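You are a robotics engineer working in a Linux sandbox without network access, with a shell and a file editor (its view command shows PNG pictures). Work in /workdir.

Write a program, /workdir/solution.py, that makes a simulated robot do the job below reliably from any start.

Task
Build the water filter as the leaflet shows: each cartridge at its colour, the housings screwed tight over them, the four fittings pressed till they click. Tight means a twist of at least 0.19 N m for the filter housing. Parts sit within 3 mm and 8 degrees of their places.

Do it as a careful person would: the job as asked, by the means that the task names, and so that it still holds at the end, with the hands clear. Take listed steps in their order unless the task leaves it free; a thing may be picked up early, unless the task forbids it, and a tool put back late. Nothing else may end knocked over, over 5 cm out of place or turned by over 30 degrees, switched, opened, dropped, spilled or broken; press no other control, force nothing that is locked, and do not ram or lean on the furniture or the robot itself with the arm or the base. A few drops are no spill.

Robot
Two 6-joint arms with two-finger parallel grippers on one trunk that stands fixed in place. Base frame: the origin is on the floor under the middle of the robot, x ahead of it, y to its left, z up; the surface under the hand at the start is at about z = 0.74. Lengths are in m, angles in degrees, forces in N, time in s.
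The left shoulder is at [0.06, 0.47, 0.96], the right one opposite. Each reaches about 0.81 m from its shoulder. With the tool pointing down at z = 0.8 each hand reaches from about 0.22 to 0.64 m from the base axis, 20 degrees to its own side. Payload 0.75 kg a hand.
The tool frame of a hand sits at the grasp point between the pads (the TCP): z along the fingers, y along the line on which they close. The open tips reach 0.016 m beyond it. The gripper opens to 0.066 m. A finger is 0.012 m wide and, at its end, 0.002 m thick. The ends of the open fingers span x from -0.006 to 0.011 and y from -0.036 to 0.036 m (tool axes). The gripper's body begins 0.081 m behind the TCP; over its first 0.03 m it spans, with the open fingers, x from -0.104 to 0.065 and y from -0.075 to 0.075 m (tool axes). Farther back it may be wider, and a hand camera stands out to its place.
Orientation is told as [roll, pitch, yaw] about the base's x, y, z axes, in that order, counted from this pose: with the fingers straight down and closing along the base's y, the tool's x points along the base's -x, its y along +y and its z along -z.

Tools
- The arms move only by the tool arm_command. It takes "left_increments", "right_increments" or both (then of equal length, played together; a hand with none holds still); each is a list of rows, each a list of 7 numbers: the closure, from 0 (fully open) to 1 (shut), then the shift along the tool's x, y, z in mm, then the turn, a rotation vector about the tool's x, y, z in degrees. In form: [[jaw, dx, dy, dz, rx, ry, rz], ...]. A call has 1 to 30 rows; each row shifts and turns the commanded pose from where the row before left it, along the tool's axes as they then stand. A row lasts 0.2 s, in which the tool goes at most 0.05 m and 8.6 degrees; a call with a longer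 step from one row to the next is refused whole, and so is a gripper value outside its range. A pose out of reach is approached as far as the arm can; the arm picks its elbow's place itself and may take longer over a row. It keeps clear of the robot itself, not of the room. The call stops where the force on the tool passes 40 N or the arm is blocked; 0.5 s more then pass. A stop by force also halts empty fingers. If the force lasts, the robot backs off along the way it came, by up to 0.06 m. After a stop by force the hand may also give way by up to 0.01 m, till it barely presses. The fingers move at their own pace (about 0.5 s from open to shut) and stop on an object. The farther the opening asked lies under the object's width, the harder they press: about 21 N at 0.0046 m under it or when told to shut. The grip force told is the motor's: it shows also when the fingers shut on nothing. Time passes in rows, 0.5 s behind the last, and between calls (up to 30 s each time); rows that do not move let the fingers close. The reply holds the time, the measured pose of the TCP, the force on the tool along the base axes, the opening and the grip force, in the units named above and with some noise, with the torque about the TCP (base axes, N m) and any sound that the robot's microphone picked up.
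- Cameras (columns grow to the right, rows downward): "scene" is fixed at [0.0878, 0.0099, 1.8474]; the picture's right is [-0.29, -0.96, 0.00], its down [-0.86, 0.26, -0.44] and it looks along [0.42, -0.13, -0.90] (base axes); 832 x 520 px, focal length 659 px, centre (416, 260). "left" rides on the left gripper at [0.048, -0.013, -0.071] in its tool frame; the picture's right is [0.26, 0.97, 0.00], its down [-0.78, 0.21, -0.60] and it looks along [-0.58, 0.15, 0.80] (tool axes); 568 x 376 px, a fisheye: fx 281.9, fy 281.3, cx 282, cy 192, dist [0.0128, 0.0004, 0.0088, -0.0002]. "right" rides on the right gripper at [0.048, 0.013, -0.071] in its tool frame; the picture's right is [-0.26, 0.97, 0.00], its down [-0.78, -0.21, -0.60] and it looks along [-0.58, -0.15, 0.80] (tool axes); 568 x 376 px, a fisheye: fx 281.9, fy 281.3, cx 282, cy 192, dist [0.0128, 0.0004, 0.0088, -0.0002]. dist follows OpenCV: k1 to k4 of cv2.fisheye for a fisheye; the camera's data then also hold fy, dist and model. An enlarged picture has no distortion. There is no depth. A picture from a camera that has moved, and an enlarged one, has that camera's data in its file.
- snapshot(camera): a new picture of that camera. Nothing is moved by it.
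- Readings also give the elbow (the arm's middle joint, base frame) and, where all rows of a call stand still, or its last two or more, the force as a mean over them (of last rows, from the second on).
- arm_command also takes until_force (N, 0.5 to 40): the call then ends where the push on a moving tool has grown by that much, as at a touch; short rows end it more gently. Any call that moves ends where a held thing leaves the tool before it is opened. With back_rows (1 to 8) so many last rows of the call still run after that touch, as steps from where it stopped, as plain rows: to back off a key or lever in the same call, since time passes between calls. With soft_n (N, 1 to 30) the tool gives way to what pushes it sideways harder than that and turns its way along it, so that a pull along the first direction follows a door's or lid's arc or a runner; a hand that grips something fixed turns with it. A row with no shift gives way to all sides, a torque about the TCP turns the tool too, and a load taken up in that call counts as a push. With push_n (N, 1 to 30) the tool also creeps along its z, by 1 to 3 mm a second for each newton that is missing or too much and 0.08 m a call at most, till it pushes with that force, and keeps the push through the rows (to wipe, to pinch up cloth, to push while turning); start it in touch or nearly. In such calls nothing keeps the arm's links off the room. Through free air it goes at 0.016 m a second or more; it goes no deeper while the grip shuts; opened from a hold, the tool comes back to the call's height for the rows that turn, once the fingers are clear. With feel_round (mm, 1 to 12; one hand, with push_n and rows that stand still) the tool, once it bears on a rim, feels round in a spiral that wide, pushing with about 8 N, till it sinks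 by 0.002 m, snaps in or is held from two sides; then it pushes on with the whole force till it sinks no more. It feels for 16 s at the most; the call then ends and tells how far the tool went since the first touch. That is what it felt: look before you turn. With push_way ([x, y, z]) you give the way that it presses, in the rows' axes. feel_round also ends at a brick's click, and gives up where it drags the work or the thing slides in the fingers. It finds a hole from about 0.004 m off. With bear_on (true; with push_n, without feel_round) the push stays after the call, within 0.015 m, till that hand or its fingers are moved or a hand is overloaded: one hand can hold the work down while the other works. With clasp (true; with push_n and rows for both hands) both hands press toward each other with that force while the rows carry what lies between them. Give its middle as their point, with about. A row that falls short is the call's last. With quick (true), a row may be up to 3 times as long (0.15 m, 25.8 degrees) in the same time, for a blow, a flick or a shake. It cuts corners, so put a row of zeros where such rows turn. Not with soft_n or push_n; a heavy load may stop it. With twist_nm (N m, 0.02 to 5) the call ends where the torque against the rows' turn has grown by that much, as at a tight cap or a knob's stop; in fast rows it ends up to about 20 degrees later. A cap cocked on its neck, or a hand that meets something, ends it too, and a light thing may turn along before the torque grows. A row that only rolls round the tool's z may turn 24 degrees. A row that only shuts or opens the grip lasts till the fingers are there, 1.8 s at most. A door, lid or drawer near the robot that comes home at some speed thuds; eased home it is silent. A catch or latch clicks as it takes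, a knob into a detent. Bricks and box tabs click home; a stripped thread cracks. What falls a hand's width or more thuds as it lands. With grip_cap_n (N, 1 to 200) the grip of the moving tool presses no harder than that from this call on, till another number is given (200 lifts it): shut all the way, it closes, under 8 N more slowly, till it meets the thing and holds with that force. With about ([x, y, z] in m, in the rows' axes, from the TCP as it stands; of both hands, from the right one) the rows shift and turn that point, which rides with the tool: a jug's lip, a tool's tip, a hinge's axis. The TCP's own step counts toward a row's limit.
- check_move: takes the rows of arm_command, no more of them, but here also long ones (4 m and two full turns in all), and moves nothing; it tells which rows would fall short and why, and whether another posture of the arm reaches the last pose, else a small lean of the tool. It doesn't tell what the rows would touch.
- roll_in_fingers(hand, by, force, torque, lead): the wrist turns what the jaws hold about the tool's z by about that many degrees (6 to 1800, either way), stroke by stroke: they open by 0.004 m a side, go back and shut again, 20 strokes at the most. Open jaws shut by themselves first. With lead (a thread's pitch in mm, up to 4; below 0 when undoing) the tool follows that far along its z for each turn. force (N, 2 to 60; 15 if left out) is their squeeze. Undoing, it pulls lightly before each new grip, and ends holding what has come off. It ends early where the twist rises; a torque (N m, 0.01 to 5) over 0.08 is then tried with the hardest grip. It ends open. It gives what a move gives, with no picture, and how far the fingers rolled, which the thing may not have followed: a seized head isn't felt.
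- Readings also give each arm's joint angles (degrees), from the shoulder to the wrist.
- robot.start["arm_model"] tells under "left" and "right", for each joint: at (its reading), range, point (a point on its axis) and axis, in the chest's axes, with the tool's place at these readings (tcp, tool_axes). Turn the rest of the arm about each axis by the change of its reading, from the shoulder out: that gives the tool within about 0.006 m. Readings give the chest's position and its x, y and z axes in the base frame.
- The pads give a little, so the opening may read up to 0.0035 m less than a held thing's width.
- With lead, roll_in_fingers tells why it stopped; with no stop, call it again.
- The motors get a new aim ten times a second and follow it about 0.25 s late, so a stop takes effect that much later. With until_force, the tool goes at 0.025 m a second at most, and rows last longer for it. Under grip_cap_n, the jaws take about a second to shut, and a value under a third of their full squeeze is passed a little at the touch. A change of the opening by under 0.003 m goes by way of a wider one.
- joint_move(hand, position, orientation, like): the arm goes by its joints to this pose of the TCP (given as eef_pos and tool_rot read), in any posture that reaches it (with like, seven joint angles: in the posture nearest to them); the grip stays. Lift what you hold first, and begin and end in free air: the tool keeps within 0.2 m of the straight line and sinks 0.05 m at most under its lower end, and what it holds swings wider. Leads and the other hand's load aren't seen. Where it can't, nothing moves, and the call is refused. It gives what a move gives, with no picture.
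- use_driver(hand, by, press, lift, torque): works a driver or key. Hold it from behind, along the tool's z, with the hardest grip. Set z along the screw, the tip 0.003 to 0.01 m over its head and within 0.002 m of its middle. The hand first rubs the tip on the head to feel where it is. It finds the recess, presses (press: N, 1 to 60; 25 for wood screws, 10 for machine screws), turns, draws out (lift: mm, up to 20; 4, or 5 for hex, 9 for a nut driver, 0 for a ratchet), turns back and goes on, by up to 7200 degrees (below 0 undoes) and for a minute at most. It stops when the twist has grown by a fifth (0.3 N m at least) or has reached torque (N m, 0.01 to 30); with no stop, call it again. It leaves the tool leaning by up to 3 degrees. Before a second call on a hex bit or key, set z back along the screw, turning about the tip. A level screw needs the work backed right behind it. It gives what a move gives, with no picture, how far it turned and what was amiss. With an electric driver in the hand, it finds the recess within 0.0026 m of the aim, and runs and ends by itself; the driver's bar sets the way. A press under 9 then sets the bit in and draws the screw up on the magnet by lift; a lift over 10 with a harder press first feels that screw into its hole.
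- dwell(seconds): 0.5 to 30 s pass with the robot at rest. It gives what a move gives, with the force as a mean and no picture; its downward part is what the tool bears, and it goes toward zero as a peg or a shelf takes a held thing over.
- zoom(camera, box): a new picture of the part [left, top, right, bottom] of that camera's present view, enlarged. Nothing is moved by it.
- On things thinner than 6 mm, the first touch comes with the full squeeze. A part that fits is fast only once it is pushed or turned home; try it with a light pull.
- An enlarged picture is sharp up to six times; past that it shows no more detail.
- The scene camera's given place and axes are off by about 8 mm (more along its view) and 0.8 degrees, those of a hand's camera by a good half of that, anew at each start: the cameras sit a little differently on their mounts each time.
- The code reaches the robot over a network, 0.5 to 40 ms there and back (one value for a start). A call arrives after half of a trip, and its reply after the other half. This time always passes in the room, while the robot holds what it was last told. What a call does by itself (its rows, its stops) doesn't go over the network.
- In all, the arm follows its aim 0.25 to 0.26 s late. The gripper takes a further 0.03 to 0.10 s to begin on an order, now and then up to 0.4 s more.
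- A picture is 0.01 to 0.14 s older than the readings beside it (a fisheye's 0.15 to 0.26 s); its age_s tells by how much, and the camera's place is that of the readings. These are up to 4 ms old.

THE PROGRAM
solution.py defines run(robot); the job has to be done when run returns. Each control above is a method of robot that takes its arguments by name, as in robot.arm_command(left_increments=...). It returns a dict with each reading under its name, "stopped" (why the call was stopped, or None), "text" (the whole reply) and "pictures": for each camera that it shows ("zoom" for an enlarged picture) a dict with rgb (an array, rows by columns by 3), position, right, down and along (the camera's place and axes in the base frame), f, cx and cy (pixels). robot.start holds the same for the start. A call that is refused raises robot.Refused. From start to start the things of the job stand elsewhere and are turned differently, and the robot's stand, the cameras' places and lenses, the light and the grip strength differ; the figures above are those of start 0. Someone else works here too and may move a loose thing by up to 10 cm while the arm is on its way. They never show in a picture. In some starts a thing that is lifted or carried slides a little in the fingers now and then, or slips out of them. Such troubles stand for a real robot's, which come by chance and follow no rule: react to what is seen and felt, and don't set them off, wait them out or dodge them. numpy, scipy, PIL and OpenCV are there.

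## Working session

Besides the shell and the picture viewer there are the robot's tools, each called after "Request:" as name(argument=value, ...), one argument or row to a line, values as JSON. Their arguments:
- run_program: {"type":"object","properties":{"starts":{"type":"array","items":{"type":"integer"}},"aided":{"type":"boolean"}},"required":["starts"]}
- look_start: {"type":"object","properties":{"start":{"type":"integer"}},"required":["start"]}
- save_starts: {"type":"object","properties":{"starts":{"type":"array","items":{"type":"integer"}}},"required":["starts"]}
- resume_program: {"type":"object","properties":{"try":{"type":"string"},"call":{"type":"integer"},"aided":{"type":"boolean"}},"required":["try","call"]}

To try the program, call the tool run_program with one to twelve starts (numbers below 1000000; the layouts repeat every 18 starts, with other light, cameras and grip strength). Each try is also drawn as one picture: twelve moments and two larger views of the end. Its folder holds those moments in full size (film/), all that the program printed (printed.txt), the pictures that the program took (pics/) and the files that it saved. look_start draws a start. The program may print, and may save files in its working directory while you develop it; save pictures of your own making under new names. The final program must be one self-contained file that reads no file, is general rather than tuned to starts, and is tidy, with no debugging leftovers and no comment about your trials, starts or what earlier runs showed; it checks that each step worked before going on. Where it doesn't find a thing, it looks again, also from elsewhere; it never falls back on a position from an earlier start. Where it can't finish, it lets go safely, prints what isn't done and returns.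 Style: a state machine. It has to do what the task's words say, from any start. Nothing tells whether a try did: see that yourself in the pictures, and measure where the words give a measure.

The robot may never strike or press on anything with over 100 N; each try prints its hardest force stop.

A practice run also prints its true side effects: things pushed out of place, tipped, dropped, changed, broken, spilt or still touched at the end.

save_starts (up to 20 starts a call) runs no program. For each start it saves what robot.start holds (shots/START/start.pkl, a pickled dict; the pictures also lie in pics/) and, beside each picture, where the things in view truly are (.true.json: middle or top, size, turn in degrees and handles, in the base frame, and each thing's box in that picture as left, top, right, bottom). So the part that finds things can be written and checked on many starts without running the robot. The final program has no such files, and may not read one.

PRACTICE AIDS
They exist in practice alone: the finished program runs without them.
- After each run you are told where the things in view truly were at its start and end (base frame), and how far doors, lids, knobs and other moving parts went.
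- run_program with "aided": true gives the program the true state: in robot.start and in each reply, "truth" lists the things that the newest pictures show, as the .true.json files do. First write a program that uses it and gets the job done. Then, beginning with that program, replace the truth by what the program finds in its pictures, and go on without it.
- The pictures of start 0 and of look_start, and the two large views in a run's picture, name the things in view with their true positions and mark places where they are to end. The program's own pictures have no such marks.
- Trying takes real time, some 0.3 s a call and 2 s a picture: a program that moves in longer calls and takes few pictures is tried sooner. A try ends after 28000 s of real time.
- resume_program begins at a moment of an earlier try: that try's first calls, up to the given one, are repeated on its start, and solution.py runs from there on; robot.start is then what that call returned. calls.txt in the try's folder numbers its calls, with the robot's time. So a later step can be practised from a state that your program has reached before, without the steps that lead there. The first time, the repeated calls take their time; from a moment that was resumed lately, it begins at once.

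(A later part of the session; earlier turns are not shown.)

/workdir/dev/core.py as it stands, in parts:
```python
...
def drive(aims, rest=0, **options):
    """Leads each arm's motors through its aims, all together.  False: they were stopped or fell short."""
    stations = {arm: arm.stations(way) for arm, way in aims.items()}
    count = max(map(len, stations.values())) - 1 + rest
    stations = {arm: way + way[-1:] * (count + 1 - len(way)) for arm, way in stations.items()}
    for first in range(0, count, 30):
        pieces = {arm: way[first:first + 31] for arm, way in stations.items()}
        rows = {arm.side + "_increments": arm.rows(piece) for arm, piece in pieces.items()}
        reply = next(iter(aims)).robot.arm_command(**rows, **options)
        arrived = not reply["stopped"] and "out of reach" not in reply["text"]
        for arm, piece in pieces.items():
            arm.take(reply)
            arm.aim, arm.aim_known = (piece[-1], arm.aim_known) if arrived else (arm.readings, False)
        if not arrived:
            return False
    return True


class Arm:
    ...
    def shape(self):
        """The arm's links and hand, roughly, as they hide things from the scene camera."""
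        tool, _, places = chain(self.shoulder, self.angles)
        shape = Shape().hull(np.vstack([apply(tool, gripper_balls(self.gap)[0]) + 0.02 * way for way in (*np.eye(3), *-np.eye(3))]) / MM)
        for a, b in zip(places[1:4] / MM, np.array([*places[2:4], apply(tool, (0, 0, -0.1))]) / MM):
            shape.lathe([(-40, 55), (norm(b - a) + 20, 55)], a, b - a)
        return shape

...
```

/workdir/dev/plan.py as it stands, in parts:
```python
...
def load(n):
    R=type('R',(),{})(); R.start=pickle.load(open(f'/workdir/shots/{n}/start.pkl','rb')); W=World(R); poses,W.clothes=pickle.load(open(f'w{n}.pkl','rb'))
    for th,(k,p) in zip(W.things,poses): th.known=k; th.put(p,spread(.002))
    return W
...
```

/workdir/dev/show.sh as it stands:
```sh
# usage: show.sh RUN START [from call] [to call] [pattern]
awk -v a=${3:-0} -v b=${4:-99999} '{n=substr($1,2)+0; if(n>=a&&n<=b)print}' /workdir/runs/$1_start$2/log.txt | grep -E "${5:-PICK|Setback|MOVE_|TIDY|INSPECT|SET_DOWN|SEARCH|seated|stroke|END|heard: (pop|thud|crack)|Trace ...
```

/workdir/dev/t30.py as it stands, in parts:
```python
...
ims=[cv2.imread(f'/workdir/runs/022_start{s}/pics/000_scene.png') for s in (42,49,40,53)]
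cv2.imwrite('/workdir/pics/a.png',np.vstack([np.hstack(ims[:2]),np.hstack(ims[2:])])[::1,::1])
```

Request:
run_program(
  starts=[72,73,74,75,76,77,78,79,80,81,82,83],
)

```text
start 72: the program ran to its end; ended at 847 s after 564 calls; force stops 0; side effects: none; picture: runs/024_start72/film.png
truly, at the start (base frame, m): filter base middle [0.417, -0.107, 0.778], turned 19.0 degrees; sediment cartridge middle [0.359, 0.043, 0.795], turned -155.0 degrees; carbon cartridge middle [0.497, 0.166, 0.795], turned 13.0 degrees; fine cartridge middle [0.569, 0.124, 0.795], turned 22.0 degrees; filter housing middle [0.45, -0.27, 0.804], turned 97.0 degrees; filter housing middle [0.53, -0.4, 0.804], turned -90.0 degrees; filter housing middle [0.738, -0.334, 0.795], turned 111.0 degrees; vent stopper middle [0.296, 0.081, 0.754], turned -150.0 degrees; tap knob middle [0.528, -0.297, 0.758], turned -172.0 degrees; inlet elbow middle [0.651, 0.129, 0.757], turned -102.0 degrees; spout middle [0.365, -0.357, 0.759], turned 12.0 degrees; folded teal t-shirt middle [0.423, -0.558, 0.771], turned -89.0 degrees; water filter parts board middle [0.48, -0.12, 0.752], turned -90.0 degrees; folded teal t-shirt middle [0.416, -0.553, 0.75], turned -91.0 degrees; yellow t-shirt middle [0.643, -0.545, 0.769], its own corners (two of the hem, then the upper outer ends) [[0.692, -0.565, 0.742], [0.626, -0.56, 0.741], [0.558, -0.565, 0.741], [0.709, -0.507, 0.741]], the middle of its top edge [0.589, -0.53, 0.762], 20% lying open; red long-sleeved top middle [0.55, 0.298, 0.768], its own corners (two of the hem, then the upper outer ends) [[0.563, 0.214, 0.744], [0.519, 0.223, 0.741], [0.477, 0.302, 0.755], [0.548, 0.358, 0.755]], the middle of its top edge [0.469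, 0.319, 0.753], 15% lying open
truly, at the end (base frame, m): filter base middle [0.415, -0.108, 0.778], turned 18.0 degrees; sediment cartridge middle [0.326, -0.113, 0.838], turned -153.0 degrees; carbon cartridge middle [0.408, -0.086, 0.838], turned -14.0 degrees; fine cartridge middle [0.49, -0.059, 0.838], turned -5.0 degrees; filter housing middle [0.408, -0.086, 0.839], turned 115.0 degrees; filter housing middle [0.489, -0.059, 0.839], turned -57.0 degrees; filter housing middle [0.326, -0.112, 0.839], turned 174.0 degrees; vent stopper middle [0.386, -0.158, 0.785], turned -117.0 degrees; tap knob middle [0.467, -0.129, 0.793], turned -94.0 degrees; inlet elbow middle [0.32, -0.179, 0.79], turned 19.0 degrees; spout middle [0.533, -0.133, 0.825], turned 19.0 degrees
Setback: the inlet elbow needs another grasp.
The filter is built.

start 73: the program ran to its end; ended at 976 s after 621 calls; force stops 0; side effects: none; picture: runs/024_start73/film.png
truly, at the start (base frame, m): filter base middle [0.417, -0.167, 0.778], turned -93.0 degrees; sediment cartridge middle [0.466, 0.047, 0.795], turned 127.0 degrees; carbon cartridge middle [0.536, 0.116, 0.795], turned 166.0 degrees; fine cartridge middle [0.682, 0.093, 0.795], turned 148.0 degrees; filter housing middle [0.5, -0.399, 0.804], turned -31.0 degrees; filter housing middle [0.58, -0.45, 0.804], turned -90.0 degrees; filter housing middle [0.775, -0.301, 0.767], turned -87.0 degrees; vent stopper middle [0.426, 0.123, 0.763], turned 48.0 degrees; tap knob middle [0.335, -0.368, 0.749], turned 53.0 degrees; inlet elbow middle [0.58, 0.043, 0.757], turned 29.0 degrees; spout middle [0.513, -0.173, 0.759], turned -90.0 degrees; water filter parts board middle [0.53, -0.17,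 0.752], turned -90.0 degrees; folded teal t-shirt middle [0.473, -0.608, 0.771], turned -89.0 degrees; folded teal t-shirt middle [0.466, -0.603, 0.75], turned -91.0 degrees
truly, at the end (base frame, m): filter base middle [0.418, -0.169, 0.778], turned -93.0 degrees; sediment cartridge middle [0.448, -0.085, 0.838], turned 123.0 degrees; carbon cartridge middle [0.442, -0.171, 0.838], turned -93.0 degrees; fine cartridge middle [0.438, -0.256, 0.838], turned 115.0 degrees; filter housing middle [0.442, -0.171, 0.839], turned -3.0 degrees; filter housing middle [0.447, -0.085, 0.839], turned -48.0 degrees; filter housing middle [0.437, -0.257, 0.839], turned -30.0 degrees; vent stopper middle [0.383, -0.124, 0.785], turned 97.0 degrees; tap knob middle [0.38, -0.21, 0.793], turned -161.0 degrees; inlet elbow middle [0.387, -0.055, 0.79], turned -93.0 degrees; spout middle [0.352, -0.267, 0.825], turned -99.0 degrees
Setback: the spout needs another grasp.
The filter is built.

start 74: the program ran to its end; ended at 1142 s after 757 calls; force stops 0; side effects: none; picture: runs/024_start74/film.png
truly, at the start (base frame, m): filter base middle [0.595, -0.221, 0.777], turned -29.0 degrees; sediment cartridge middle [0.467, 0.021, 0.795], turned 73.0 degrees; carbon cartridge middle [0.559, 0.057, 0.795], turned 145.0 degrees; fine cartridge middle [0.644, 0.011, 0.795], turned -66.0 degrees; filter housing middle [0.493, -0.4, 0.804], turned -155.0 degrees; filter housing middle [0.53, -0.5, 0.804], turned -90.0 degrees; filter housing middle [0.645, -0.398, 0.804], turned -37.0 degrees; vent stopper middle [0.302, -0.297, 0.754], turned -177.0 degrees; tap knob middle [0.287, -0.108, 0.749], turned -80.0 degrees; inlet elbow middle [0.298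, 0.117, 0.748], turned -101.0 degrees; spout middle [0.352, -0.15, 0.759], turned -48.0 degrees; water filter parts board middle [0.48, -0.22, 0.752], turned -90.0 degrees; red long-sleeved top middle [0.55, 0.198, 0.768], its own corners (two of the hem, then the upper outer ends) [[0.563, 0.114, 0.744], [0.519, 0.123, 0.741], [0.477, 0.202, 0.755], [0.548, 0.258, 0.755]], the middle of its top edge [0.469, 0.219, 0.753], 15% lying open; folded teal t-shirt middle [0.423, -0.658, 0.771], turned -89.0 degrees; folded teal t-shirt middle [0.417, -0.652, 0.75], turned -91.0 degrees
truly, at the end (base frame, m): filter base middle [0.609, -0.224, 0.776], turned -23.0 degrees; sediment cartridge middle [0.542, -0.168, 0.838], turned 63.0 degrees; carbon cartridge middle [0.621, -0.202, 0.836], turned 118.0 degrees; fine cartridge middle [0.7, -0.236, 0.834], turned -55.0 degrees; filter housing middle [0.62, -0.202, 0.836], turned -133.0 degrees; filter housing middle [0.541, -0.168, 0.838], turned -66.0 degrees; filter housing middle [0.699, -0.237, 0.834], turned -16.0 degrees; vent stopper middle [0.555, -0.242, 0.784], turned -157.0 degrees; tap knob middle [0.635, -0.274, 0.79], turned -13.0 degrees; inlet elbow middle [0.492, -0.215, 0.791], turned -23.0 degrees; spout middle [0.682, -0.321, 0.821], turned -24.0 degrees; folded teal t-shirt middle [0.423, -0.658, 0.771], turned -89.0 degrees; folded teal t-shirt middle [0.417, -0.652, 0.75], turned -91.0 degrees
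Setback: the carbon cartridge slipped out of the fingers.
Setback: the fine cartridge slipped out of the fingers.
Setback: the arm was stopped on its way.
The filter is built.

start 75: the program ran to its end; ended at 1341 s after 802 calls; force stops 0; side effects: none; picture: runs/024_start75/film.png
truly, at the start (base frame, m): filter base middle [0.593, -0.02, 0.777], turned -24.0 degrees; sediment cartridge middle [0.424, 0.171, 0.795], turned -77.0 degrees; carbon cartridge middle [0.549, 0.201, 0.795], turned -70.0 degrees; fine cartridge middle [0.626, 0.185, 0.795], turned -81.0 degrees; filter housing middle [0.47, -0.27, 0.804], turned -90.0 degrees; filter housing middle [0.53, -0.35, 0.804], turned -90.0 degrees; filter housing middle [0.638, -0.186, 0.804], turned -116.0 degrees; vent stopper middle [0.29, -0.075, 0.754], turned -67.0 degrees; tap knob middle [0.342, -0.07, 0.758], turned -157.0 degrees; inlet elbow middle [0.301, -0.143, 0.753], turned 173.0 degrees; spout middle [0.547, -0.279, 0.759], turned 21.0 degrees; water filter parts board middle [0.48, -0.07, 0.752], turned -90.0 degrees; red long-sleeved top middle [0.55, 0.348, 0.768], its own corners (two of the hem, then the upper outer ends) [[0.563, 0.264, 0.744], [0.519, 0.273, 0.741], [0.477, 0.352, 0.755], [0.548, 0.408, 0.755]], the middle of its top edge [0.469, 0.369, 0.753], 15% lying open
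truly, at the end (base frame, m): filter base middle [0.581, -0.029, 0.777], turned -32.0 degrees; sediment cartridge middle [0.522, 0.037, 0.838], turned -68.0 degrees; carbon cartridge middle [0.595, -0.009, 0.836], turned -59.0 degrees; fine cartridge middle [0.669, -0.054, 0.834], turned -174.0 degrees; filter housing middle [0.595, -0.008, 0.837], turned 133.0 degrees; filter housing middle [0.522, 0.037, 0.838], turned -84.0 degrees; filter housing middle [0.668, -0.053, 0.835], turned -133.0 degrees; vent stopper middle [0.525, -0.038, 0.784], turned 26.0 degrees; tap knob middle [0.599, -0.082, 0.791], turned 81.0 degrees; inlet elbow middle [0.466, -0.002, 0.791], turned -31.0 degrees; spout middle [0.639, -0.134, 0.822], turned -31.0 degrees
Setback: the housing does not sit in its place.
Setback: the spout needs another grasp.
The filter is built.

start 76: the program ran to its end; ended at 820 s after 559 calls; force stops 0; side effects: none; picture: runs/024_start76/film.png
truly, at the start (base frame, m): filter base middle [0.399, -0.216, 0.778], turned -164.0 degrees; sediment cartridge middle [0.382, 0.025, 0.795], turned 39.0 degrees; carbon cartridge middle [0.498, 0.102, 0.795], turned -102.0 degrees; fine cartridge middle [0.557, -0.015, 0.795], turned -7.0 degrees; filter housing middle [0.454, -0.364, 0.804], turned -48.0 degrees; filter housing middle [0.48, -0.45, 0.804], turned -90.0 degrees; filter housing middle [0.654, -0.328, 0.774], turned -86.0 degrees; vent stopper middle [0.289, -0.068, 0.763], turned 81.0 degrees; tap knob middle [0.249, 0.025, 0.754], turned -151.0 degrees; inlet elbow middle [0.484, -0.003, 0.757], turned 25.0 degrees; spout middle [0.606, -0.206, 0.754], turned -169.0 degrees; water filter parts board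 middle [0.43, -0.17, 0.752], turned -90.0 degrees; red long-sleeved top middle [0.5, 0.248, 0.768], its own corners (two of the hem, then the upper outer ends) [[0.513, 0.164, 0.744], [0.469, 0.173, 0.741], [0.427, 0.252, 0.755], [0.498, 0.308, 0.755]], the middle of its top edge [0.419, 0.269, 0.753], 15% lying open; folded teal t-shirt middle [0.373, -0.608, 0.771], turned -89.0 degrees; folded teal t-shirt middle [0.366, -0.603, 0.75], turned -91.0 degrees; yellow t-shirt middle [0.593, -0.595, 0.769], its own corners (two of the hem, then the upper outer ends) [[0.642, -0.615, 0.742], [0.576, -0.61, 0.741], [0.508, -0.615, 0.741], [0.659, -0.557, 0.741]], the middle of its top edge [0.539, -0.58, 0.762], 20% lying open
truly, at the end (base frame, m): filter base middle [0.4, -0.216, 0.778], turned -164.0 degrees; sediment cartridge middle [0.489, -0.215, 0.838], turned 12.0 degrees; carbon cartridge middle [0.406, -0.239, 0.838], turned 124.0 degrees; fine cartridge middle [0.324, -0.262, 0.838], turned 158.0 degrees; filter housing middle [0.406, -0.239, 0.839], turned -30.0 degrees; filter housing middle [0.489, -0.215, 0.839], turned -59.0 degrees; filter housing middle [0.324, -0.262, 0.839], turned -164.0 degrees; vent stopper middle [0.431, -0.167, 0.785], turned 96.0 degrees; tap knob middle [0.349, -0.193, 0.793], turned -74.0 degrees; inlet elbow middle [0.497, -0.148, 0.79], turned -163.0 degrees; spout middle [0.284, -0.187, 0.825], turned -165.0 degrees; folded teal t-shirt middle [0.373, -0.608, 0.771], turned -89.0 degrees; folded teal t-shirt middle [0.366, -0.603, 0.75], turned -91.0 degrees
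Setback: the fingers missed the spout.
The filter is built.

start 77: the program ran to its end; ended at 1010 s after 623 calls; force stops 0; side effects: none; picture: runs/024_start77/film.png
truly, at the start (base frame, m): filter base middle [0.488, -0.068, 0.778], turned 169.0 degrees; sediment cartridge middle [0.558, 0.14, 0.795], turned 21.0 degrees; carbon cartridge middle [0.58, 0.205, 0.795], turned -90.0 degrees; fine cartridge middle [0.652, 0.072, 0.795], turned 13.0 degrees; filter housing middle [0.492, -0.322, 0.804], turned 114.0 degrees; filter housing middle [0.58, -0.35, 0.804], turned -90.0 degrees; filter housing middle [0.688, -0.24, 0.804], turned -165.0 degrees; vent stopper middle [0.364, 0.089, 0.763], turned -45.0 degrees; tap knob middle [0.737, -0.312, 0.749], turned -15.0 degrees; inlet elbow middle [0.463, 0.244, 0.757], turned -82.0 degrees; spout middle [0.578, -0.292, 0.759], turned 7.0 degrees; water filter parts board middle [0.53, -0.07, 0.752], turned -90.0 degrees; folded teal t-shirt middle [0.473, -0.508, 0.771], turned -89.0 degrees; folded teal t-shirt middle [0.467, -0.502, 0.75], turned -91.0 degrees
truly, at the end (base frame, m): filter base middle [0.486, -0.066, 0.778], turned 169.0 degrees; sediment cartridge middle [0.566, -0.105, 0.838], turned 100.0 degrees; carbon cartridge middle [0.481, -0.089, 0.838], turned -72.0 degrees; fine cartridge middle [0.397, -0.073, 0.838], turned -28.0 degrees; filter housing middle [0.481, -0.089, 0.839], turned 134.0 degrees; filter housing middle [0.566, -0.105, 0.839], turned -71.0 degrees; filter housing middle [0.397, -0.073, 0.839], turned -142.0 degrees; vent stopper middle [0.535, -0.036, 0.785], turned 109.0 degrees; tap knob middle [0.45, -0.022, 0.793], turned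 -41.0 degrees; inlet elbow middle [0.603, -0.05, 0.79], turned 169.0 degrees; spout middle [0.395, 0.013, 0.825], turned 170.0 degrees
Setback: the inlet elbow can't be put there as it is held.
The filter is built.

start 78: the program ran to its end; ended at 1159 s after 688 calls; force stops 0; side effects: none; picture: runs/024_start78/film.png
truly, at the start (base frame, m): filter base middle [0.536, -0.116, 0.777], turned -171.0 degrees; sediment cartridge middle [0.371, 0.071, 0.795], turned -21.0 degrees; carbon cartridge middle [0.458, 0.094, 0.795], turned 51.0 degrees; fine cartridge middle [0.594, 0.064, 0.795], turned -146.0 degrees; filter housing middle [0.436, -0.328, 0.804], turned 138.0 degrees; filter housing middle [0.48, -0.45, 0.804], turned -90.0 degrees; filter housing middle [0.68, -0.366, 0.768], turned -85.0 degrees; vent stopper middle [0.51, 0.13, 0.763], turned 45.0 degrees; tap knob middle [0.345, -0.143, 0.758], turned -2.0 degrees; inlet elbow middle [0.262, -0.041, 0.754], turned -169.0 degrees; spout middle [0.34, -0.259, 0.759], turned -100.0 degrees; water filter parts board middle [0.43, -0.17, 0.752], turned -90.0 degrees; folded teal t-shirt middle [0.373, -0.608, 0.771], turned -89.0 degrees; folded teal t-shirt middle [0.367, -0.602, 0.75], turned -91.0 degrees; yellow t-shirt middle [0.594, -0.595, 0.769], its own corners (two of the hem, then the upper outer ends) [[0.642, -0.615, 0.742], [0.576, -0.609, 0.741], [0.508, -0.615, 0.741], [0.659, -0.557, 0.741]], the middle of its top edge [0.539, -0.58, 0.762], 20% lying open; red long-sleeved top middle [0.5, 0.248, 0.768], its own corners (two of the hem, then the upper outer ends) [[0.513, 0.164, 0.744], [0.469, 0.173, 0.741], [0.427, 0.252, 0.755], [0.498, 0.308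, 0.755]], the middle of its top edge [0.419, 0.269, 0.753], 15% lying open
truly, at the end (base frame, m): filter base middle [0.544, -0.108, 0.777], turned -165.0 degrees; sediment cartridge middle [0.634, -0.108, 0.834], turned -50.0 degrees; carbon cartridge middle [0.552, -0.131, 0.836], turned 20.0 degrees; fine cartridge middle [0.469, -0.154, 0.838], turned -161.0 degrees; filter housing middle [0.635, -0.108, 0.835], turned -71.0 degrees; filter housing middle [0.552, -0.131, 0.837], turned -55.0 degrees; filter housing middle [0.469, -0.154, 0.838], turned -173.0 degrees; vent stopper middle [0.576, -0.059, 0.782], turned -45.0 degrees; tap knob middle [0.493, -0.084, 0.792], turned 58.0 degrees; inlet elbow middle [0.642, -0.041, 0.786], turned -166.0 degrees; spout middle [0.43, -0.077, 0.826], turned -166.0 degrees; folded teal t-shirt middle [0.373, -0.608, 0.771], turned -89.0 degrees; folded teal t-shirt middle [0.367, -0.602, 0.75], turned -91.0 degrees
The filter is built.

start 79: the program ran to its end; ended at 1493 s after 853 calls; force stops 0; side effects: none; picture: runs/024_start79/film.png
truly, at the start (base frame, m): filter base middle [0.595, -0.083, 0.777], turned -20.0 degrees; sediment cartridge middle [0.437, 0.173, 0.795], turned -161.0 degrees; carbon cartridge middle [0.517, 0.189, 0.795], turned -136.0 degrees; fine cartridge middle [0.59, 0.071, 0.795], turned 105.0 degrees; filter housing middle [0.476, -0.23, 0.804], turned 3.0 degrees; filter housing middle [0.53, -0.35, 0.804], turned -90.0 degrees; filter housing middle [0.572, -0.265, 0.804], turned 96.0 degrees; vent stopper middle [0.394, -0.185, 0.763], turned -88.0 degrees; tap knob middle [0.722, -0.236, 0.749], turned -101.0 degrees; inlet elbow middle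 [0.416, 0.078, 0.757], turned -26.0 degrees; spout middle [0.306, -0.306, 0.756], turned -11.0 degrees; water filter parts board middle [0.48, -0.07, 0.752], turned -90.0 degrees; folded teal t-shirt middle [0.423, -0.508, 0.771], turned -89.0 degrees; folded teal t-shirt middle [0.417, -0.502, 0.75], turned -91.0 degrees
truly, at the end (base frame, m): filter base middle [0.593, -0.076, 0.777], turned -36.0 degrees; sediment cartridge middle [0.54, -0.005, 0.838], turned -153.0 degrees; carbon cartridge middle [0.609, -0.056, 0.836], turned 112.0 degrees; fine cartridge middle [0.679, -0.106, 0.834], turned 114.0 degrees; filter housing middle [0.539, -0.006, 0.839], turned -38.0 degrees; filter housing middle [0.678, -0.107, 0.835], turned 127.0 degrees; filter housing middle [0.609, -0.056, 0.837], turned 104.0 degrees; vent stopper middle [0.536, -0.081, 0.785], turned -124.0 degrees; tap knob middle [0.607, -0.13, 0.791], turned -18.0 degrees; inlet elbow middle [0.481, -0.04, 0.791], turned -37.0 degrees; spout middle [0.642, -0.185, 0.822], turned -38.0 degrees
Setback: the fingers missed the housing.
Setback: the housing is not where it was.
Setback: the inlet elbow needs another grasp.
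Setback: the spout slipped out of the fingers.
Setback: the arm was stopped on its way.
Setback: the spout needs another grasp.
The filter is built.

start 80: the program ran to its end; ended at 1154 s after 714 calls; force stops 0; side effects: none; picture: runs/024_start80/film.png
truly, at the start (base frame, m): filter base middle [0.525, -0.12, 0.778], turned -90.0 degrees; sediment cartridge middle [0.463, 0.051, 0.795], turned -144.0 degrees; carbon cartridge middle [0.534, 0.144, 0.795], turned 33.0 degrees; fine cartridge middle [0.628, 0.027, 0.795], turned 170.0 degrees; filter housing middle [0.436, -0.345, 0.804], turned 165.0 degrees; filter housing middle [0.53, -0.4, 0.804], turned -90.0 degrees; filter housing middle [0.564, -0.305, 0.804], turned 110.0 degrees; vent stopper middle [0.434, 0.15, 0.763], turned 129.0 degrees; tap knob middle [0.315, -0.083, 0.758], turned -76.0 degrees; inlet elbow middle [0.431, -0.033, 0.757], turned -44.0 degrees; spout middle [0.328, -0.191, 0.753], turned -13.0 degrees; folded teal t-shirt middle [0.423, -0.558, 0.771], turned -89.0 degrees; water filter parts board middle [0.48, -0.12, 0.752], turned -90.0 degrees; folded teal t-shirt middle [0.417, -0.552, 0.75], turned -91.0 degrees; yellow t-shirt middle [0.644, -0.545, 0.769], its own corners (two of the hem, then the upper outer ends) [[0.692, -0.565, 0.742], [0.626, -0.559, 0.741], [0.558, -0.565, 0.741], [0.709, -0.507, 0.741]], the middle of its top edge [0.589, -0.53, 0.762], 20% lying open; red long-sleeved top middle [0.55, 0.298, 0.768], its own corners (two of the hem, then the upper outer ends) [[0.563, 0.214, 0.744], [0.519, 0.223, 0.741], [0.477, 0.302, 0.755], [0.548, 0.358, 0.755]], the middle of its top edge [0.469, 0.319, 0.753], 15% lying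 open
truly, at the end (base frame, m): filter base middle [0.513, -0.119, 0.778], turned -97.0 degrees; sediment cartridge middle [0.547, -0.036, 0.838], turned -152.0 degrees; carbon cartridge middle [0.537, -0.121, 0.838], turned 27.0 degrees; fine cartridge middle [0.527, -0.206, 0.838], turned -61.0 degrees; filter housing middle [0.547, -0.036, 0.839], turned -51.0 degrees; filter housing middle [0.526, -0.207, 0.839], turned -83.0 degrees; filter housing middle [0.537, -0.121, 0.839], turned 119.0 degrees; vent stopper middle [0.48, -0.071, 0.785], turned 18.0 degrees; tap knob middle [0.472, -0.157, 0.793], turned -143.0 degrees; inlet elbow middle [0.489, -0.003, 0.79], turned -98.0 degrees; spout middle [0.441, -0.215, 0.825], turned -97.0 degrees
The filter is built.

start 81: the program ran to its end; ended at 591 s after 405 calls; force stops 0; side effects: none; picture: runs/024_start81/film.png
truly, at the start (base frame, m): filter base middle [0.591, -0.087, 0.776], turned 176.0 degrees; sediment cartridge middle [0.377, 0.034, 0.795], turned -52.0 degrees; carbon cartridge middle [0.523, 0.119, 0.795], turned -174.0 degrees; fine cartridge middle [0.579, 0.04, 0.795], turned -179.0 degrees; filter housing middle [0.487, -0.262, 0.804], turned -42.0 degrees; filter housing middle [0.515, -0.398, 0.804], turned -90.0 degrees; filter housing middle [0.616, -0.274, 0.804], turned 122.0 degrees; vent stopper middle [0.474, 0.165, 0.763], turned 110.0 degrees; tap knob middle [0.585, -0.394, 0.758], turned 35.0 degrees; inlet elbow middle [0.39, -0.08, 0.757], turned 124.0 degrees; spout middle [0.366, -0.388, 0.759], turned 44.0 degrees; water filter parts board middle [0.465, -0.118, 0.752], turned -90.0 degrees; folded teal t-shirt middle [0.423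, -0.558, 0.771], turned -89.0 degrees; folded teal t-shirt middle [0.416, -0.553, 0.75], turned -91.0 degrees; yellow t-shirt middle [0.643, -0.545, 0.769], its own corners (two of the hem, then the upper outer ends) [[0.692, -0.565, 0.742], [0.626, -0.56, 0.741], [0.558, -0.565, 0.741], [0.709, -0.507, 0.741]], the middle of its top edge [0.589, -0.53, 0.762], 20% lying open; red long-sleeved top middle [0.55, 0.298, 0.768], its own corners (two of the hem, then the upper outer ends) [[0.563, 0.214, 0.744], [0.519, 0.223, 0.741], [0.477, 0.302, 0.755], [0.548, 0.358, 0.755]], the middle of its top edge [0.469, 0.319, 0.753], 15% lying open
truly, at the end (base frame, m): filter base middle [0.59, -0.07, 0.776], turned -176.0 degrees; sediment cartridge middle [0.635, -0.217, 0.771], turned 80.0 degrees; carbon cartridge middle [0.559, -0.099, 0.837], turned -152.0 degrees; fine cartridge middle [0.498, -0.102, 0.841], turned 144.0 degrees; filter housing middle [0.632, -0.217, 0.776], turned 80.0 degrees; filter housing middle [0.732, 0.039, 0.768], turned -127.0 degrees; filter housing middle [0.53, 0.076, 0.804], turned 62.0 degrees; vent stopper middle [0.469, 0.167, 0.763], turned 111.0 degrees; tap knob middle [0.581, -0.392, 0.758], turned 36.0 degrees; inlet elbow middle [0.386, -0.078, 0.757], turned 124.0 degrees; spout middle [0.362, -0.386, 0.759], turned 44.0 degrees
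Setback: the housing does not sit in its place.
Setback: the housing does not sit in its place.
Setback: the housing is not where it was.
Setback: the fingers missed the housing.
Setback: the fingers missed the housing.
Setback: the fingers missed the housing.
Setback: the fingers missed the housing.
Setback: the fingers missed the housing.
Setback: the fingers missed the housing.
Setback: the fingers missed the housing.
Setback: the fingers missed the housing.
Setback: the fingers missed the housing.
Setback: the fingers missed the housing.
Not done: housing, housing, housing, vent stopper, tap knob, inlet elbow, spout.

start 82: the program ran to its end; ended at 811 s after 566 calls; force stops 0; side effects: none; picture: runs/024_start82/film.png
truly, at the start (base frame, m): filter base middle [0.475, -0.17, 0.778], turned -90.0 degrees; sediment cartridge middle [0.453, 0.022, 0.795], turned 92.0 degrees; carbon cartridge middle [0.543, 0.089, 0.795], turned -58.0 degrees; fine cartridge middle [0.645, -0.032, 0.786], turned 11.0 degrees; filter housing middle [0.412, -0.342, 0.804], turned 1.0 degrees; filter housing middle [0.48, -0.45, 0.804], turned -90.0 degrees; filter housing middle [0.647, -0.353, 0.795], turned -4.0 degrees; vent stopper middle [0.317, -0.048, 0.763], turned 176.0 degrees; tap knob middle [0.25, -0.122, 0.754], turned -17.0 degrees; inlet elbow middle [0.418, 0.075, 0.757], turned -88.0 degrees; spout middle [0.306, -0.302, 0.759], turned 150.0 degrees; water filter parts board middle [0.43, -0.17, 0.752], turned -90.0 degrees; folded teal t-shirt middle [0.373, -0.608, 0.771], turned -89.0 degrees; folded teal t-shirt middle [0.366, -0.603, 0.75], turned -91.0 degrees; red long-sleeved top middle [0.5, 0.248, 0.768], its own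 corners (two of the hem, then the upper outer ends) [[0.513, 0.164, 0.744], [0.469, 0.173, 0.741], [0.427, 0.252, 0.755], [0.498, 0.308, 0.755]], the middle of its top edge [0.419, 0.269, 0.753], 15% lying open; yellow t-shirt middle [0.593, -0.595, 0.769], its own corners (two of the hem, then the upper outer ends) [[0.642, -0.615, 0.742], [0.576, -0.61, 0.741], [0.508, -0.615, 0.741], [0.659, -0.557, 0.741]], the middle of its top edge [0.539, -0.58, 0.762], 20% lying open
truly, at the end (base frame, m): filter base middle [0.474, -0.171, 0.778], turned -90.0 degrees; sediment cartridge middle [0.497, -0.085, 0.838], turned 78.0 degrees; carbon cartridge middle [0.497, -0.171, 0.838], turned 17.0 degrees; fine cartridge middle [0.498, -0.256, 0.838], turned 86.0 degrees; filter housing middle [0.498, -0.171, 0.839], turned 16.0 degrees; filter housing middle [0.498, -0.257, 0.839], turned -60.0 degrees; filter housing middle [0.497, -0.085, 0.839], turned 26.0 degrees; vent stopper middle [0.436, -0.128, 0.785], turned 118.0 degrees; tap knob middle [0.438, -0.214, 0.793], turned 166.0 degrees; inlet elbow middle [0.435, -0.059, 0.79], turned -89.0 degrees; spout middle [0.414, -0.275, 0.825], turned -91.0 degrees; folded teal t-shirt middle [0.373, -0.608, 0.771], turned -89.0 degrees; folded teal t-shirt middle [0.366, -0.603, 0.75], turned -91.0 degrees
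The filter is built.

start 83: the program ran to its end; ended at 907 s after 664 calls; force stops 0; side effects: none; picture: runs/024_start83/film.png
truly, at the start (base frame, m): filter base middle [0.44, -0.178, 0.778], turned -3.0 degrees; sediment cartridge middle [0.458, 0.072, 0.795], turned 104.0 degrees; carbon cartridge middle [0.576, 0.115, 0.795], turned 23.0 degrees; fine cartridge middle [0.683, 0.109, 0.786], turned -96.0 degrees; filter housing middle [0.499, -0.32, 0.804], turned 106.0 degrees; filter housing middle [0.53, -0.4, 0.804], turned -90.0 degrees; filter housing middle [0.71, -0.32, 0.767], turned -91.0 degrees; vent stopper middle [0.402, -0.017, 0.763], turned 3.0 degrees; tap knob middle [0.293, -0.308, 0.749], turned 107.0 degrees; inlet elbow middle [0.333, -0.034, 0.757], turned -55.0 degrees; spout middle [0.627, -0.194, 0.753], turned -145.0 degrees; water filter parts board middle [0.48, -0.12, 0.752], turned -90.0 degrees; folded teal t-shirt middle [0.423, -0.558, 0.771], turned -89.0 degrees; folded teal t-shirt middle [0.416, -0.553, 0.75], turned -91.0 degrees; red long-sleeved top middle [0.55, 0.298, 0.768], its own corners (two of the hem, then the upper outer ends) [[0.563, 0.214, 0.744], [0.519, 0.223, 0.741], [0.477, 0.302, 0.755], [0.548, 0.358, 0.755]], the middle of its top edge [0.469, 0.319, 0.753], 15% lying open
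truly, at the end (base frame, m): filter base middle [0.439, -0.178, 0.778], turned -4.0 degrees; sediment cartridge middle [0.355, -0.148, 0.838], turned 86.0 degrees; carbon cartridge middle [0.441, -0.154, 0.838], turned -70.0 degrees; fine cartridge middle [0.527, -0.159, 0.838], turned -113.0 degrees; filter housing middle [0.527, -0.16, 0.839], turned 118.0 degrees; filter housing middle [0.441, -0.154, 0.839], turned -61.0 degrees; filter housing middle [0.355, -0.149, 0.839], turned 173.0 degrees; vent stopper middle [0.394, -0.214, 0.785], turned 51.0 degrees; tap knob middle [0.48, -0.217, 0.793], turned 43.0 degrees; inlet elbow middle [0.325, -0.209, 0.79], turned -3.0 degrees; spout middle [0.539, -0.245, 0.825], turned -6.0 degrees
Setback: the housing is not where it was.
The filter is built.
```

View /workdir/runs/024_start81/film.png

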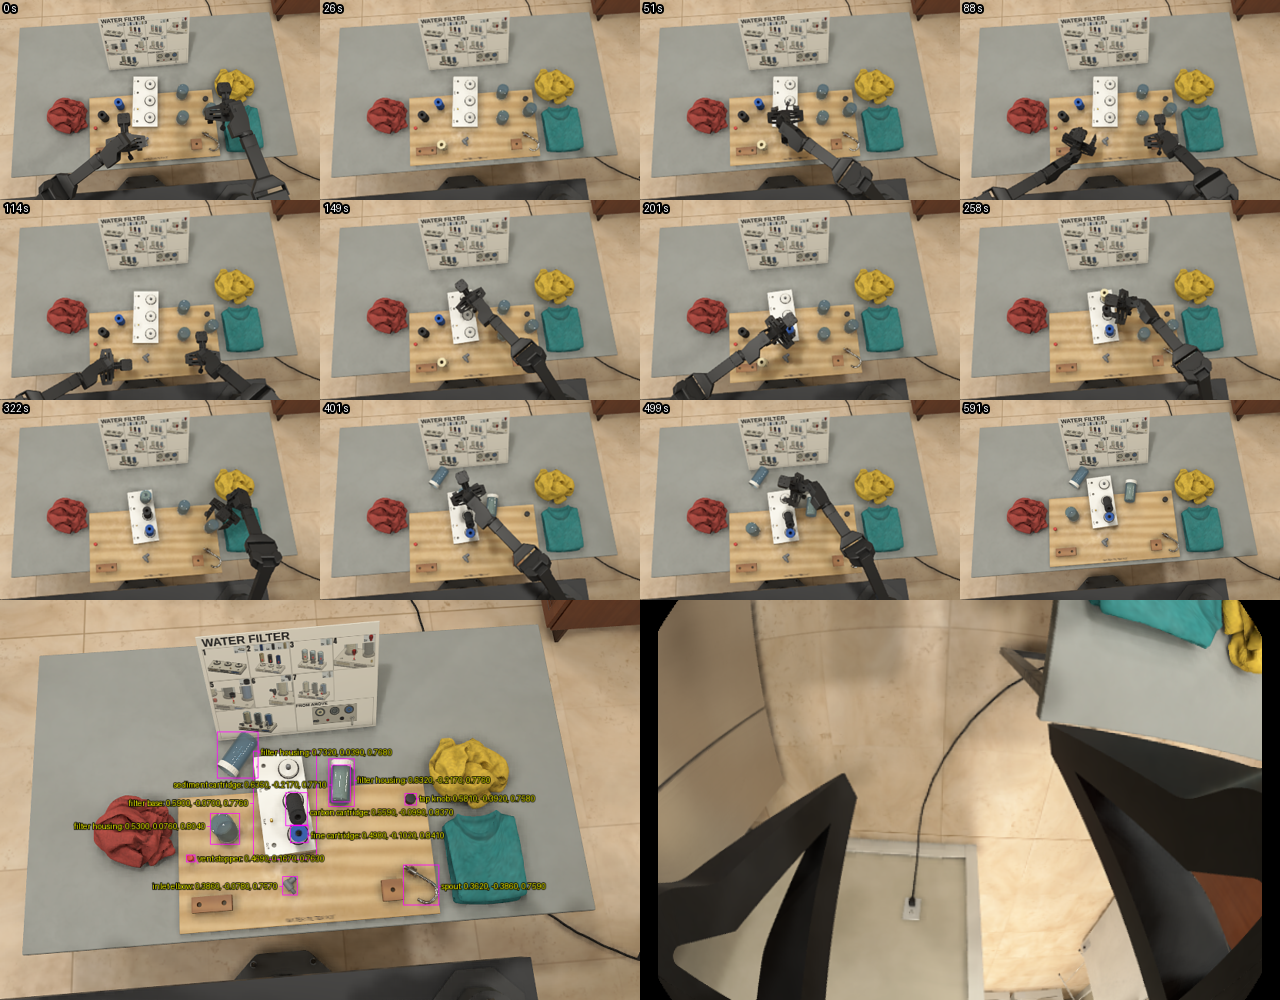

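```bash
cd /workdir; ls runs/024_start81; ls runs/024_start81/pics | wc -l; ls runs/024_start81/pics | tail -5; cat runs/024_start81/printed.txt | head -30; sed -n 225,300p runs/024_start81/calls.txt | tr '\n' ';' | sed 's/arm_command/a/g'
```

```text
calls.txt
film
film.png
pics
printed.txt
solution.py
290
444_zoom.png
445_zoom.json
445_zoom.png
449_zoom.json
449_zoom.png
Setback: the housing does not sit in its place.
Setback: the housing does not sit in its place.
Setback: the housing is not where it was.
Setback: the fingers missed the housing.
Setback: the fingers missed the housing.
Setback: the fingers missed the housing.
Setback: the fingers missed the housing.
Setback: the fingers missed the housing.
Setback: the fingers missed the housing.
Setback: the fingers missed the housing.
Setback: the fingers missed the housing.
Setback: the fingers missed the housing.
Setback: the fingers missed the housing.
Not done: housing, housing, housing, vent stopper, tap knob, inlet elbow, spout.
225 345.5 s a;226 346.8 s a;227 347.8 s a;228 348.7 s a;229 350.5 s a;230 350.8 s zoom;231 351.5 s zoom;232 358.8 s a;233 359.1 s zoom;234 360.6 s a;235 362.0 s a;236 362.3 s zoom;237 363.9 s a;238 365.5 s a;239 366.6 s a;240 368.1 s a;241 369.9 s a;242 370.2 s zoom;243 375.8 s a;244 376.1 s zoom;245 376.5 s zoom;246 378.4 s a;247 378.7 s zoom;248 379.1 s zoom;249 380.8 s a;250 381.1 s zoom;251 381.5 s zoom;252 383.4 s a;253 384.6 s a;254 385.8 s a;255 388.1 s a;256 389.3 s a;257 390.2 s a;258 391.1 s a;259 392.9 s a;260 393.2 s zoom;261 394.1 s zoom;262 401.4 s a;263 401.7 s zoom;264 403.5 s a;265 403.8 s zoom;266 405.4 s a;267 406.6 s a;268 408.0 s a;269 409.8 s a;270 410.1 s zoom;271 413.5 s a;272 413.8 s zoom;273 416.1 s a;274 417.0 s a;275 418.0 s a;276 419.7 s a;277 420.1 s zoom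;278 420.3 s zoom;279 427.6 s a;280 428.0 s zoom;281 428.6 s zoom;282 435.4 s a;283 436.1 s a;284 436.2 s zoom;285 436.2 s zoom;286 436.3 s zoom;287 436.3 s zoom;288 438.2 s zoom;289 438.4 s zoom;290 438.6 s zoom;291 439.7 s joint_move;292 446.3 s a;293 446.6 s zoom;294 448.0 s a;295 449.6 s a;296 450.8 s a;297 451.9 s a;298 453.0 s a;299 454.2 s a;300 455.9 s a;
```

```bash
cd /workdir; sed -n 165,226p runs/024_start81/calls.txt | tr '\n' ';' | sed 's/arm_command/a/g'; echo; ls runs/024_start81/pics | grep png | tr '\n' ' ' | sed 's/_zoom.png//g'; cat runs/024_start81/pics/445_zoom.json | head -c 600
```

```text
165 262.9 s a;166 264.3 s a;167 265.4 s a;168 266.9 s a;169 267.8 s a;170 268.8 s a;171 270.5 s a;172 270.9 s zoom;173 271.6 s zoom;174 275.8 s a;175 276.2 s zoom;176 277.9 s a;177 278.2 s zoom;178 279.7 s a;179 280.9 s a;180 282.3 s a;181 284.1 s a;182 284.4 s zoom;183 290.2 s a;184 290.6 s zoom;185 290.9 s zoom;186 292.6 s a;187 292.9 s zoom;188 293.3 s zoom;189 295.3 s a;190 295.6 s zoom;191 296.0 s zoom;192 297.6 s a;193 298.6 s a;194 299.6 s a;195 301.0 s a;196 301.9 s a;197 302.9 s a;198 304.4 s a;199 306.0 s a;200 306.9 s a;201 307.9 s a;202 309.6 s a;203 310.0 s zoom;204 310.5 s zoom;205 316.1 s a;206 316.5 s zoom;207 318.0 s a;208 318.4 s zoom;209 320.0 s a;210 321.1 s a;211 322.3 s a;212 323.7 s a;213 325.5 s a;214 325.8 s zoom;215 332.3 s a;216 332.7 s zoom;217 333.1 s zoom;218 335.1 s a;219 335.4 s zoom;220 335.8 s zoom;221 338.7 s a;222 339.8 s a;223 341.8 s a;224 343.1 s a;225 345.5 s a;226 346.8 s a;
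000_left.png 000_right.png 000_scene.png 008 009 010 011 012 014 015 016 017 018 019 020 021 022 023 025 026 027 029 033 034 037 038 041 042 050 051 053 054 057 058 062 068 083 084 088 089 090 091 092 096 108 112 113 114 115 116 117 122 124 131 133 135 137 147 148 155 157 161 163 166 175 176 179 181 185 187 189 192 201 202 205 207 212 215 216 218 219 221 222 235 236 238 240 247 249 250 252 253 264 265 268 271 277 279 280 283 284 286 287 296 297 300 302 307 309 314 315 318 319 322 323 324 325 326 327 328 331 340 342 348 350 357 359 366 368 374 376 385 387 393 395 401 403 411 413 421 424 431 444 445 449 {"position": [0.3443, 0.1259, 0.8845], "right": [0.9702, 0.2414, -0.0206], "down": [0.2037, -0.7667, 0.6087], "along": [0.1313, -0.5948, -0.7931], "f": 440.8, "cx": 302.7, "cy": 416.1, "age_s": 0.173}
```

```bash
cd /workdir; cat > mz.py <<'E'
import sys,cv2,glob,numpy as np
# usage: mz.py RUN_startN call call ... (zoom call numbers) -> pics/a.png
d='/workdir/runs/'+sys.argv[1]; z=[int(l.split()[0]) for l in open(d+'/calls.txt') if 'zoom' in l]
f=sorted(glob.glob(d+'/pics/*_zoom.png'),key=lambda p:int(p.split('/')[-1].split('_')[0])); assert len(f)==len(z),(len(f),len(z))
ims=[]
for a in sys.argv[2:]:
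    i=cv2.imread(f[z.index(int(a))]); s=400/max(i.shape[:2]); i=cv2.resize(i,None,fx=s,fy=s); cv2.putText(i,a,(5,22),0,.7,(0,255,255),2); ims.append(i)
c=min(4,len(ims)); W=np.zeros((400*((len(ims)+c-1)//c),400*c,3),np.uint8)
for k,i in enumerate(ims): W[k//c*400:k//c*400+i.shape[0],k%c*400:k%c*400+i.shape[1]]=i
cv2.imwrite('/workdir/pics/a.png',W)
E
python3 mz.py 024_start81 182 184 185 190 191 203 204 206 216 220 230 231
```

```text
(no output)
```

View /workdir/pics/a.png

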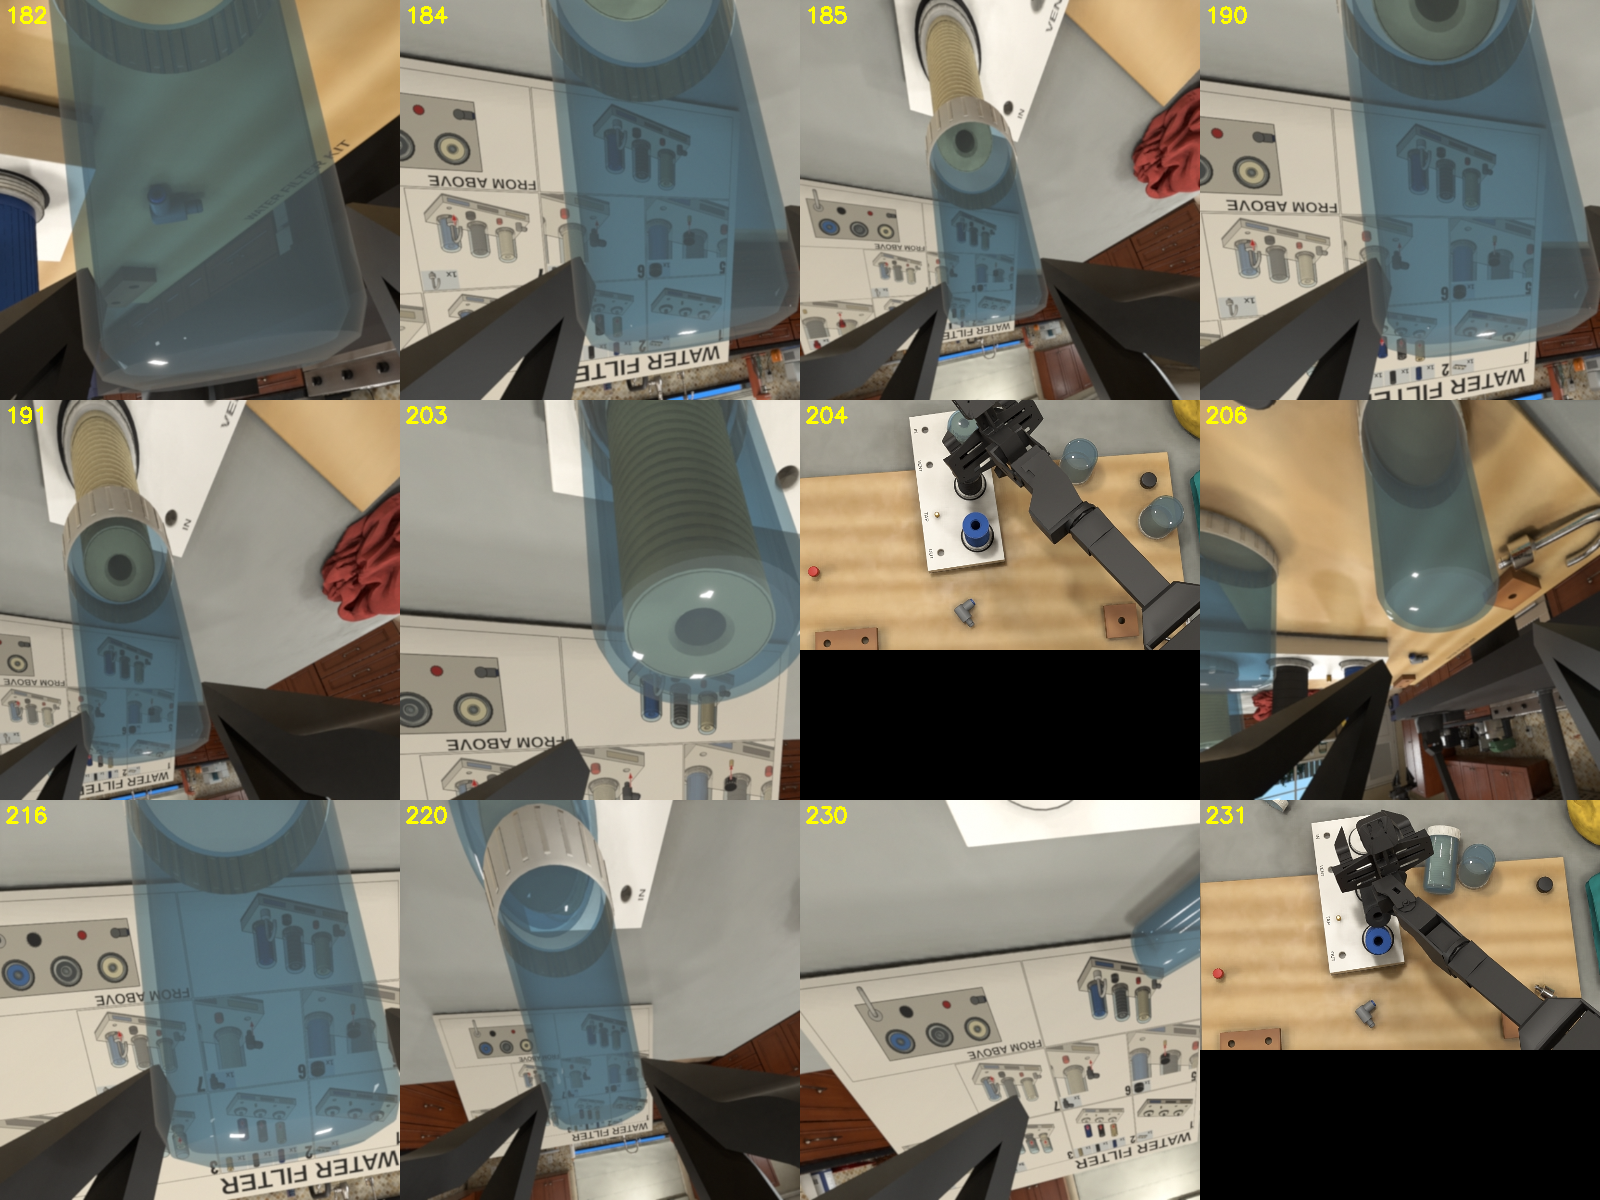

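```bash
cd /workdir; for n in 215 216 235 250 253; do python3 -c "
import json;j=json.load(open('runs/024_start81/pics/${n}_zoom.json'));print($n,j['f'],j['cx'],j['cy'],'v',-j['cy']/j['f'],(568-j['cy'])/j['f'],'u',-j['cx']/j['f'],(568-j['cx'])/j['f'])"; done; W=170 sh dev/show.sh 023 50 276 312 "PICK|see|Setback|lower|PUT|stroke"; grep -h "seated housing" runs/02[23]_start*/log.txt | awk '{$1="";$2="";print}' | sed 's/  */ /g' | cut -c16-70 | sort -t't' -k3 | awk 'NR%3==0' | head -30
```

```text
215 481.0 423.1 422.2 v -0.8777546777546777 0.30311850311850314 u -0.8796257796257797 0.3012474012474012
216 223.3 283.8 426.6 v -1.910434393193014 0.6332288401253917 u -1.270935960591133 1.2727272727272727
235 534.6 458.9 538.3 v -1.0069210624766178 0.055555555555555636 u -0.8583988028432472 0.20407781518892634
250 223.3 283.8 426.6 v -1.910434393193014 0.6332288401253917 u -1.270935960591133 1.2727272727272727
253 223.3 283.8 426.6 v -1.910434393193014 0.6332288401253917 u -1.270935960591133 1.2727272727272727
[276 t446] see filter base None
[277 t446] see#112 filter base True sup 0.90 n 237 st 0.4 [ 0. 0.1 -0. ] [0. 0. 0.]
[277 t446] see#113 housing True sup 0.84 n 626 st 0.1 [ 0. 0. -0.] [ 0. -0. -0.]
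[286 t456] lower housing -> -1.1 aside [0. 0.] off [-12.7 -11. -1. ] sight [ 0.4 0.3 -0.9]
[290 t461] see#114 filter base True sup 1.00 n 104 st 1.1 [-0. 0.8 0.1] [ 0.1 -0. 0. ]
[290 t461] see#115 housing True sup 0.88 n 588 st 6.1 [3.7 2.6 2.2] [ 6. -6. -0.1]
[290 t461] Setback: the housing does not sit in its place.
[291 t461] PICK housing right w54 41>33 filter base c0.2
[293 t465] see#116 housing True sup 0.81 n 372 st 1.4 [ 0.8 -0.2 -0.9] [ 0.9 -0.5 -0. ]
[295 t467] see#117 housing True sup 0.78 n 365 st 0.9 [ 0.1 0. -0.6] [ 0. -0.1 -0. ]
[301 t474] see#118 housing True sup 0.87 n 655 st 0.5 [-0.4 0. 0.2] [-0.8 0.5 -0. ]
[301 t474] PUT 
[303 t477] see filter base None
[304 t477] see#119 filter base True sup 0.93 n 196 st 0.8 [-0.7 -0.3 0. ] [-0. 0.1 0. ]
[304 t477] see#120 housing True sup 0.84 n 624 st 0.2 [-0.1 -0.1 -0.1] [-0. 0. 0.]
[306 t480] see filter base None
[307 t480] see#121 filter base True sup 0.89 n 227 st 0.6 [-0.3 0. 0. ] [0. 0. 0.]
[307 t480] see#122 housing True sup 0.84 n 621 st 0.1 [ 0. 0. -0.] [ 0. -0. 0.]
[312 t488] lower housing -> 1.8 aside [0. 0.] off [1.2 0.6 1.7] sight [ 0.4 0.3 -0.9]
 True [-86.5 23.3 10.1] tilt 0.0 yaw 44.8
 True [86.7 24.9 9.6] tilt 0.1 yaw -150.1
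 True [86.7 24.4 10.3] tilt 0.1 yaw -164.9
 True [ 0.8 23. 9.8] tilt 0.1 yaw 120.3
 True [-86.8 23.7 10.1] tilt 0.1 yaw 30.0
 True [85.3 23.2 9.3] tilt 0.1 yaw 45.2
 True [-0.7 22.5 9.2] tilt 0.2 yaw -119.7
 True [ 0.9 24.5 9.5] tilt 0.2 yaw -150.0
 True [-85.2 24.7 9.5] tilt 0.2 yaw -150.3
 True [ 0.8 24.5 9.3] tilt 0.2 yaw -165.1
 True [-1.2 23.7 10. ] tilt 0.2 yaw 0.1
 True [86.5 23. 10. ] tilt 0.2 yaw 105.3
 True [85. 23.7 8.9] tilt 0.2 yaw 15.1
 True [84.9 22.7 9.5] tilt 0.2 yaw 45.0
 True [85.3 18.4 7.8] tilt 0.3 yaw -7.8
 True [-0.9 23.2 9.3] tilt 0.3 yaw 14.9
 True [-85. 24.9 8.8] tilt 0.3 yaw 164.5
 True [-0.9 23.7 9.9] tilt 0.4 yaw -0.7
 True [ 1.2 24.1 10.5] tilt 0.4 yaw -165.2
 True [87.6 26.7 8.6] tilt 0.5 yaw -105.8
 True [-84.6 24.3 10.3] tilt 0.6 yaw -179.5
 True [-86.1 24.3 10.3] tilt 0.8 yaw -134.9
 True [-81.4 20.4 11. ] tilt 3.3 yaw -44.6
```

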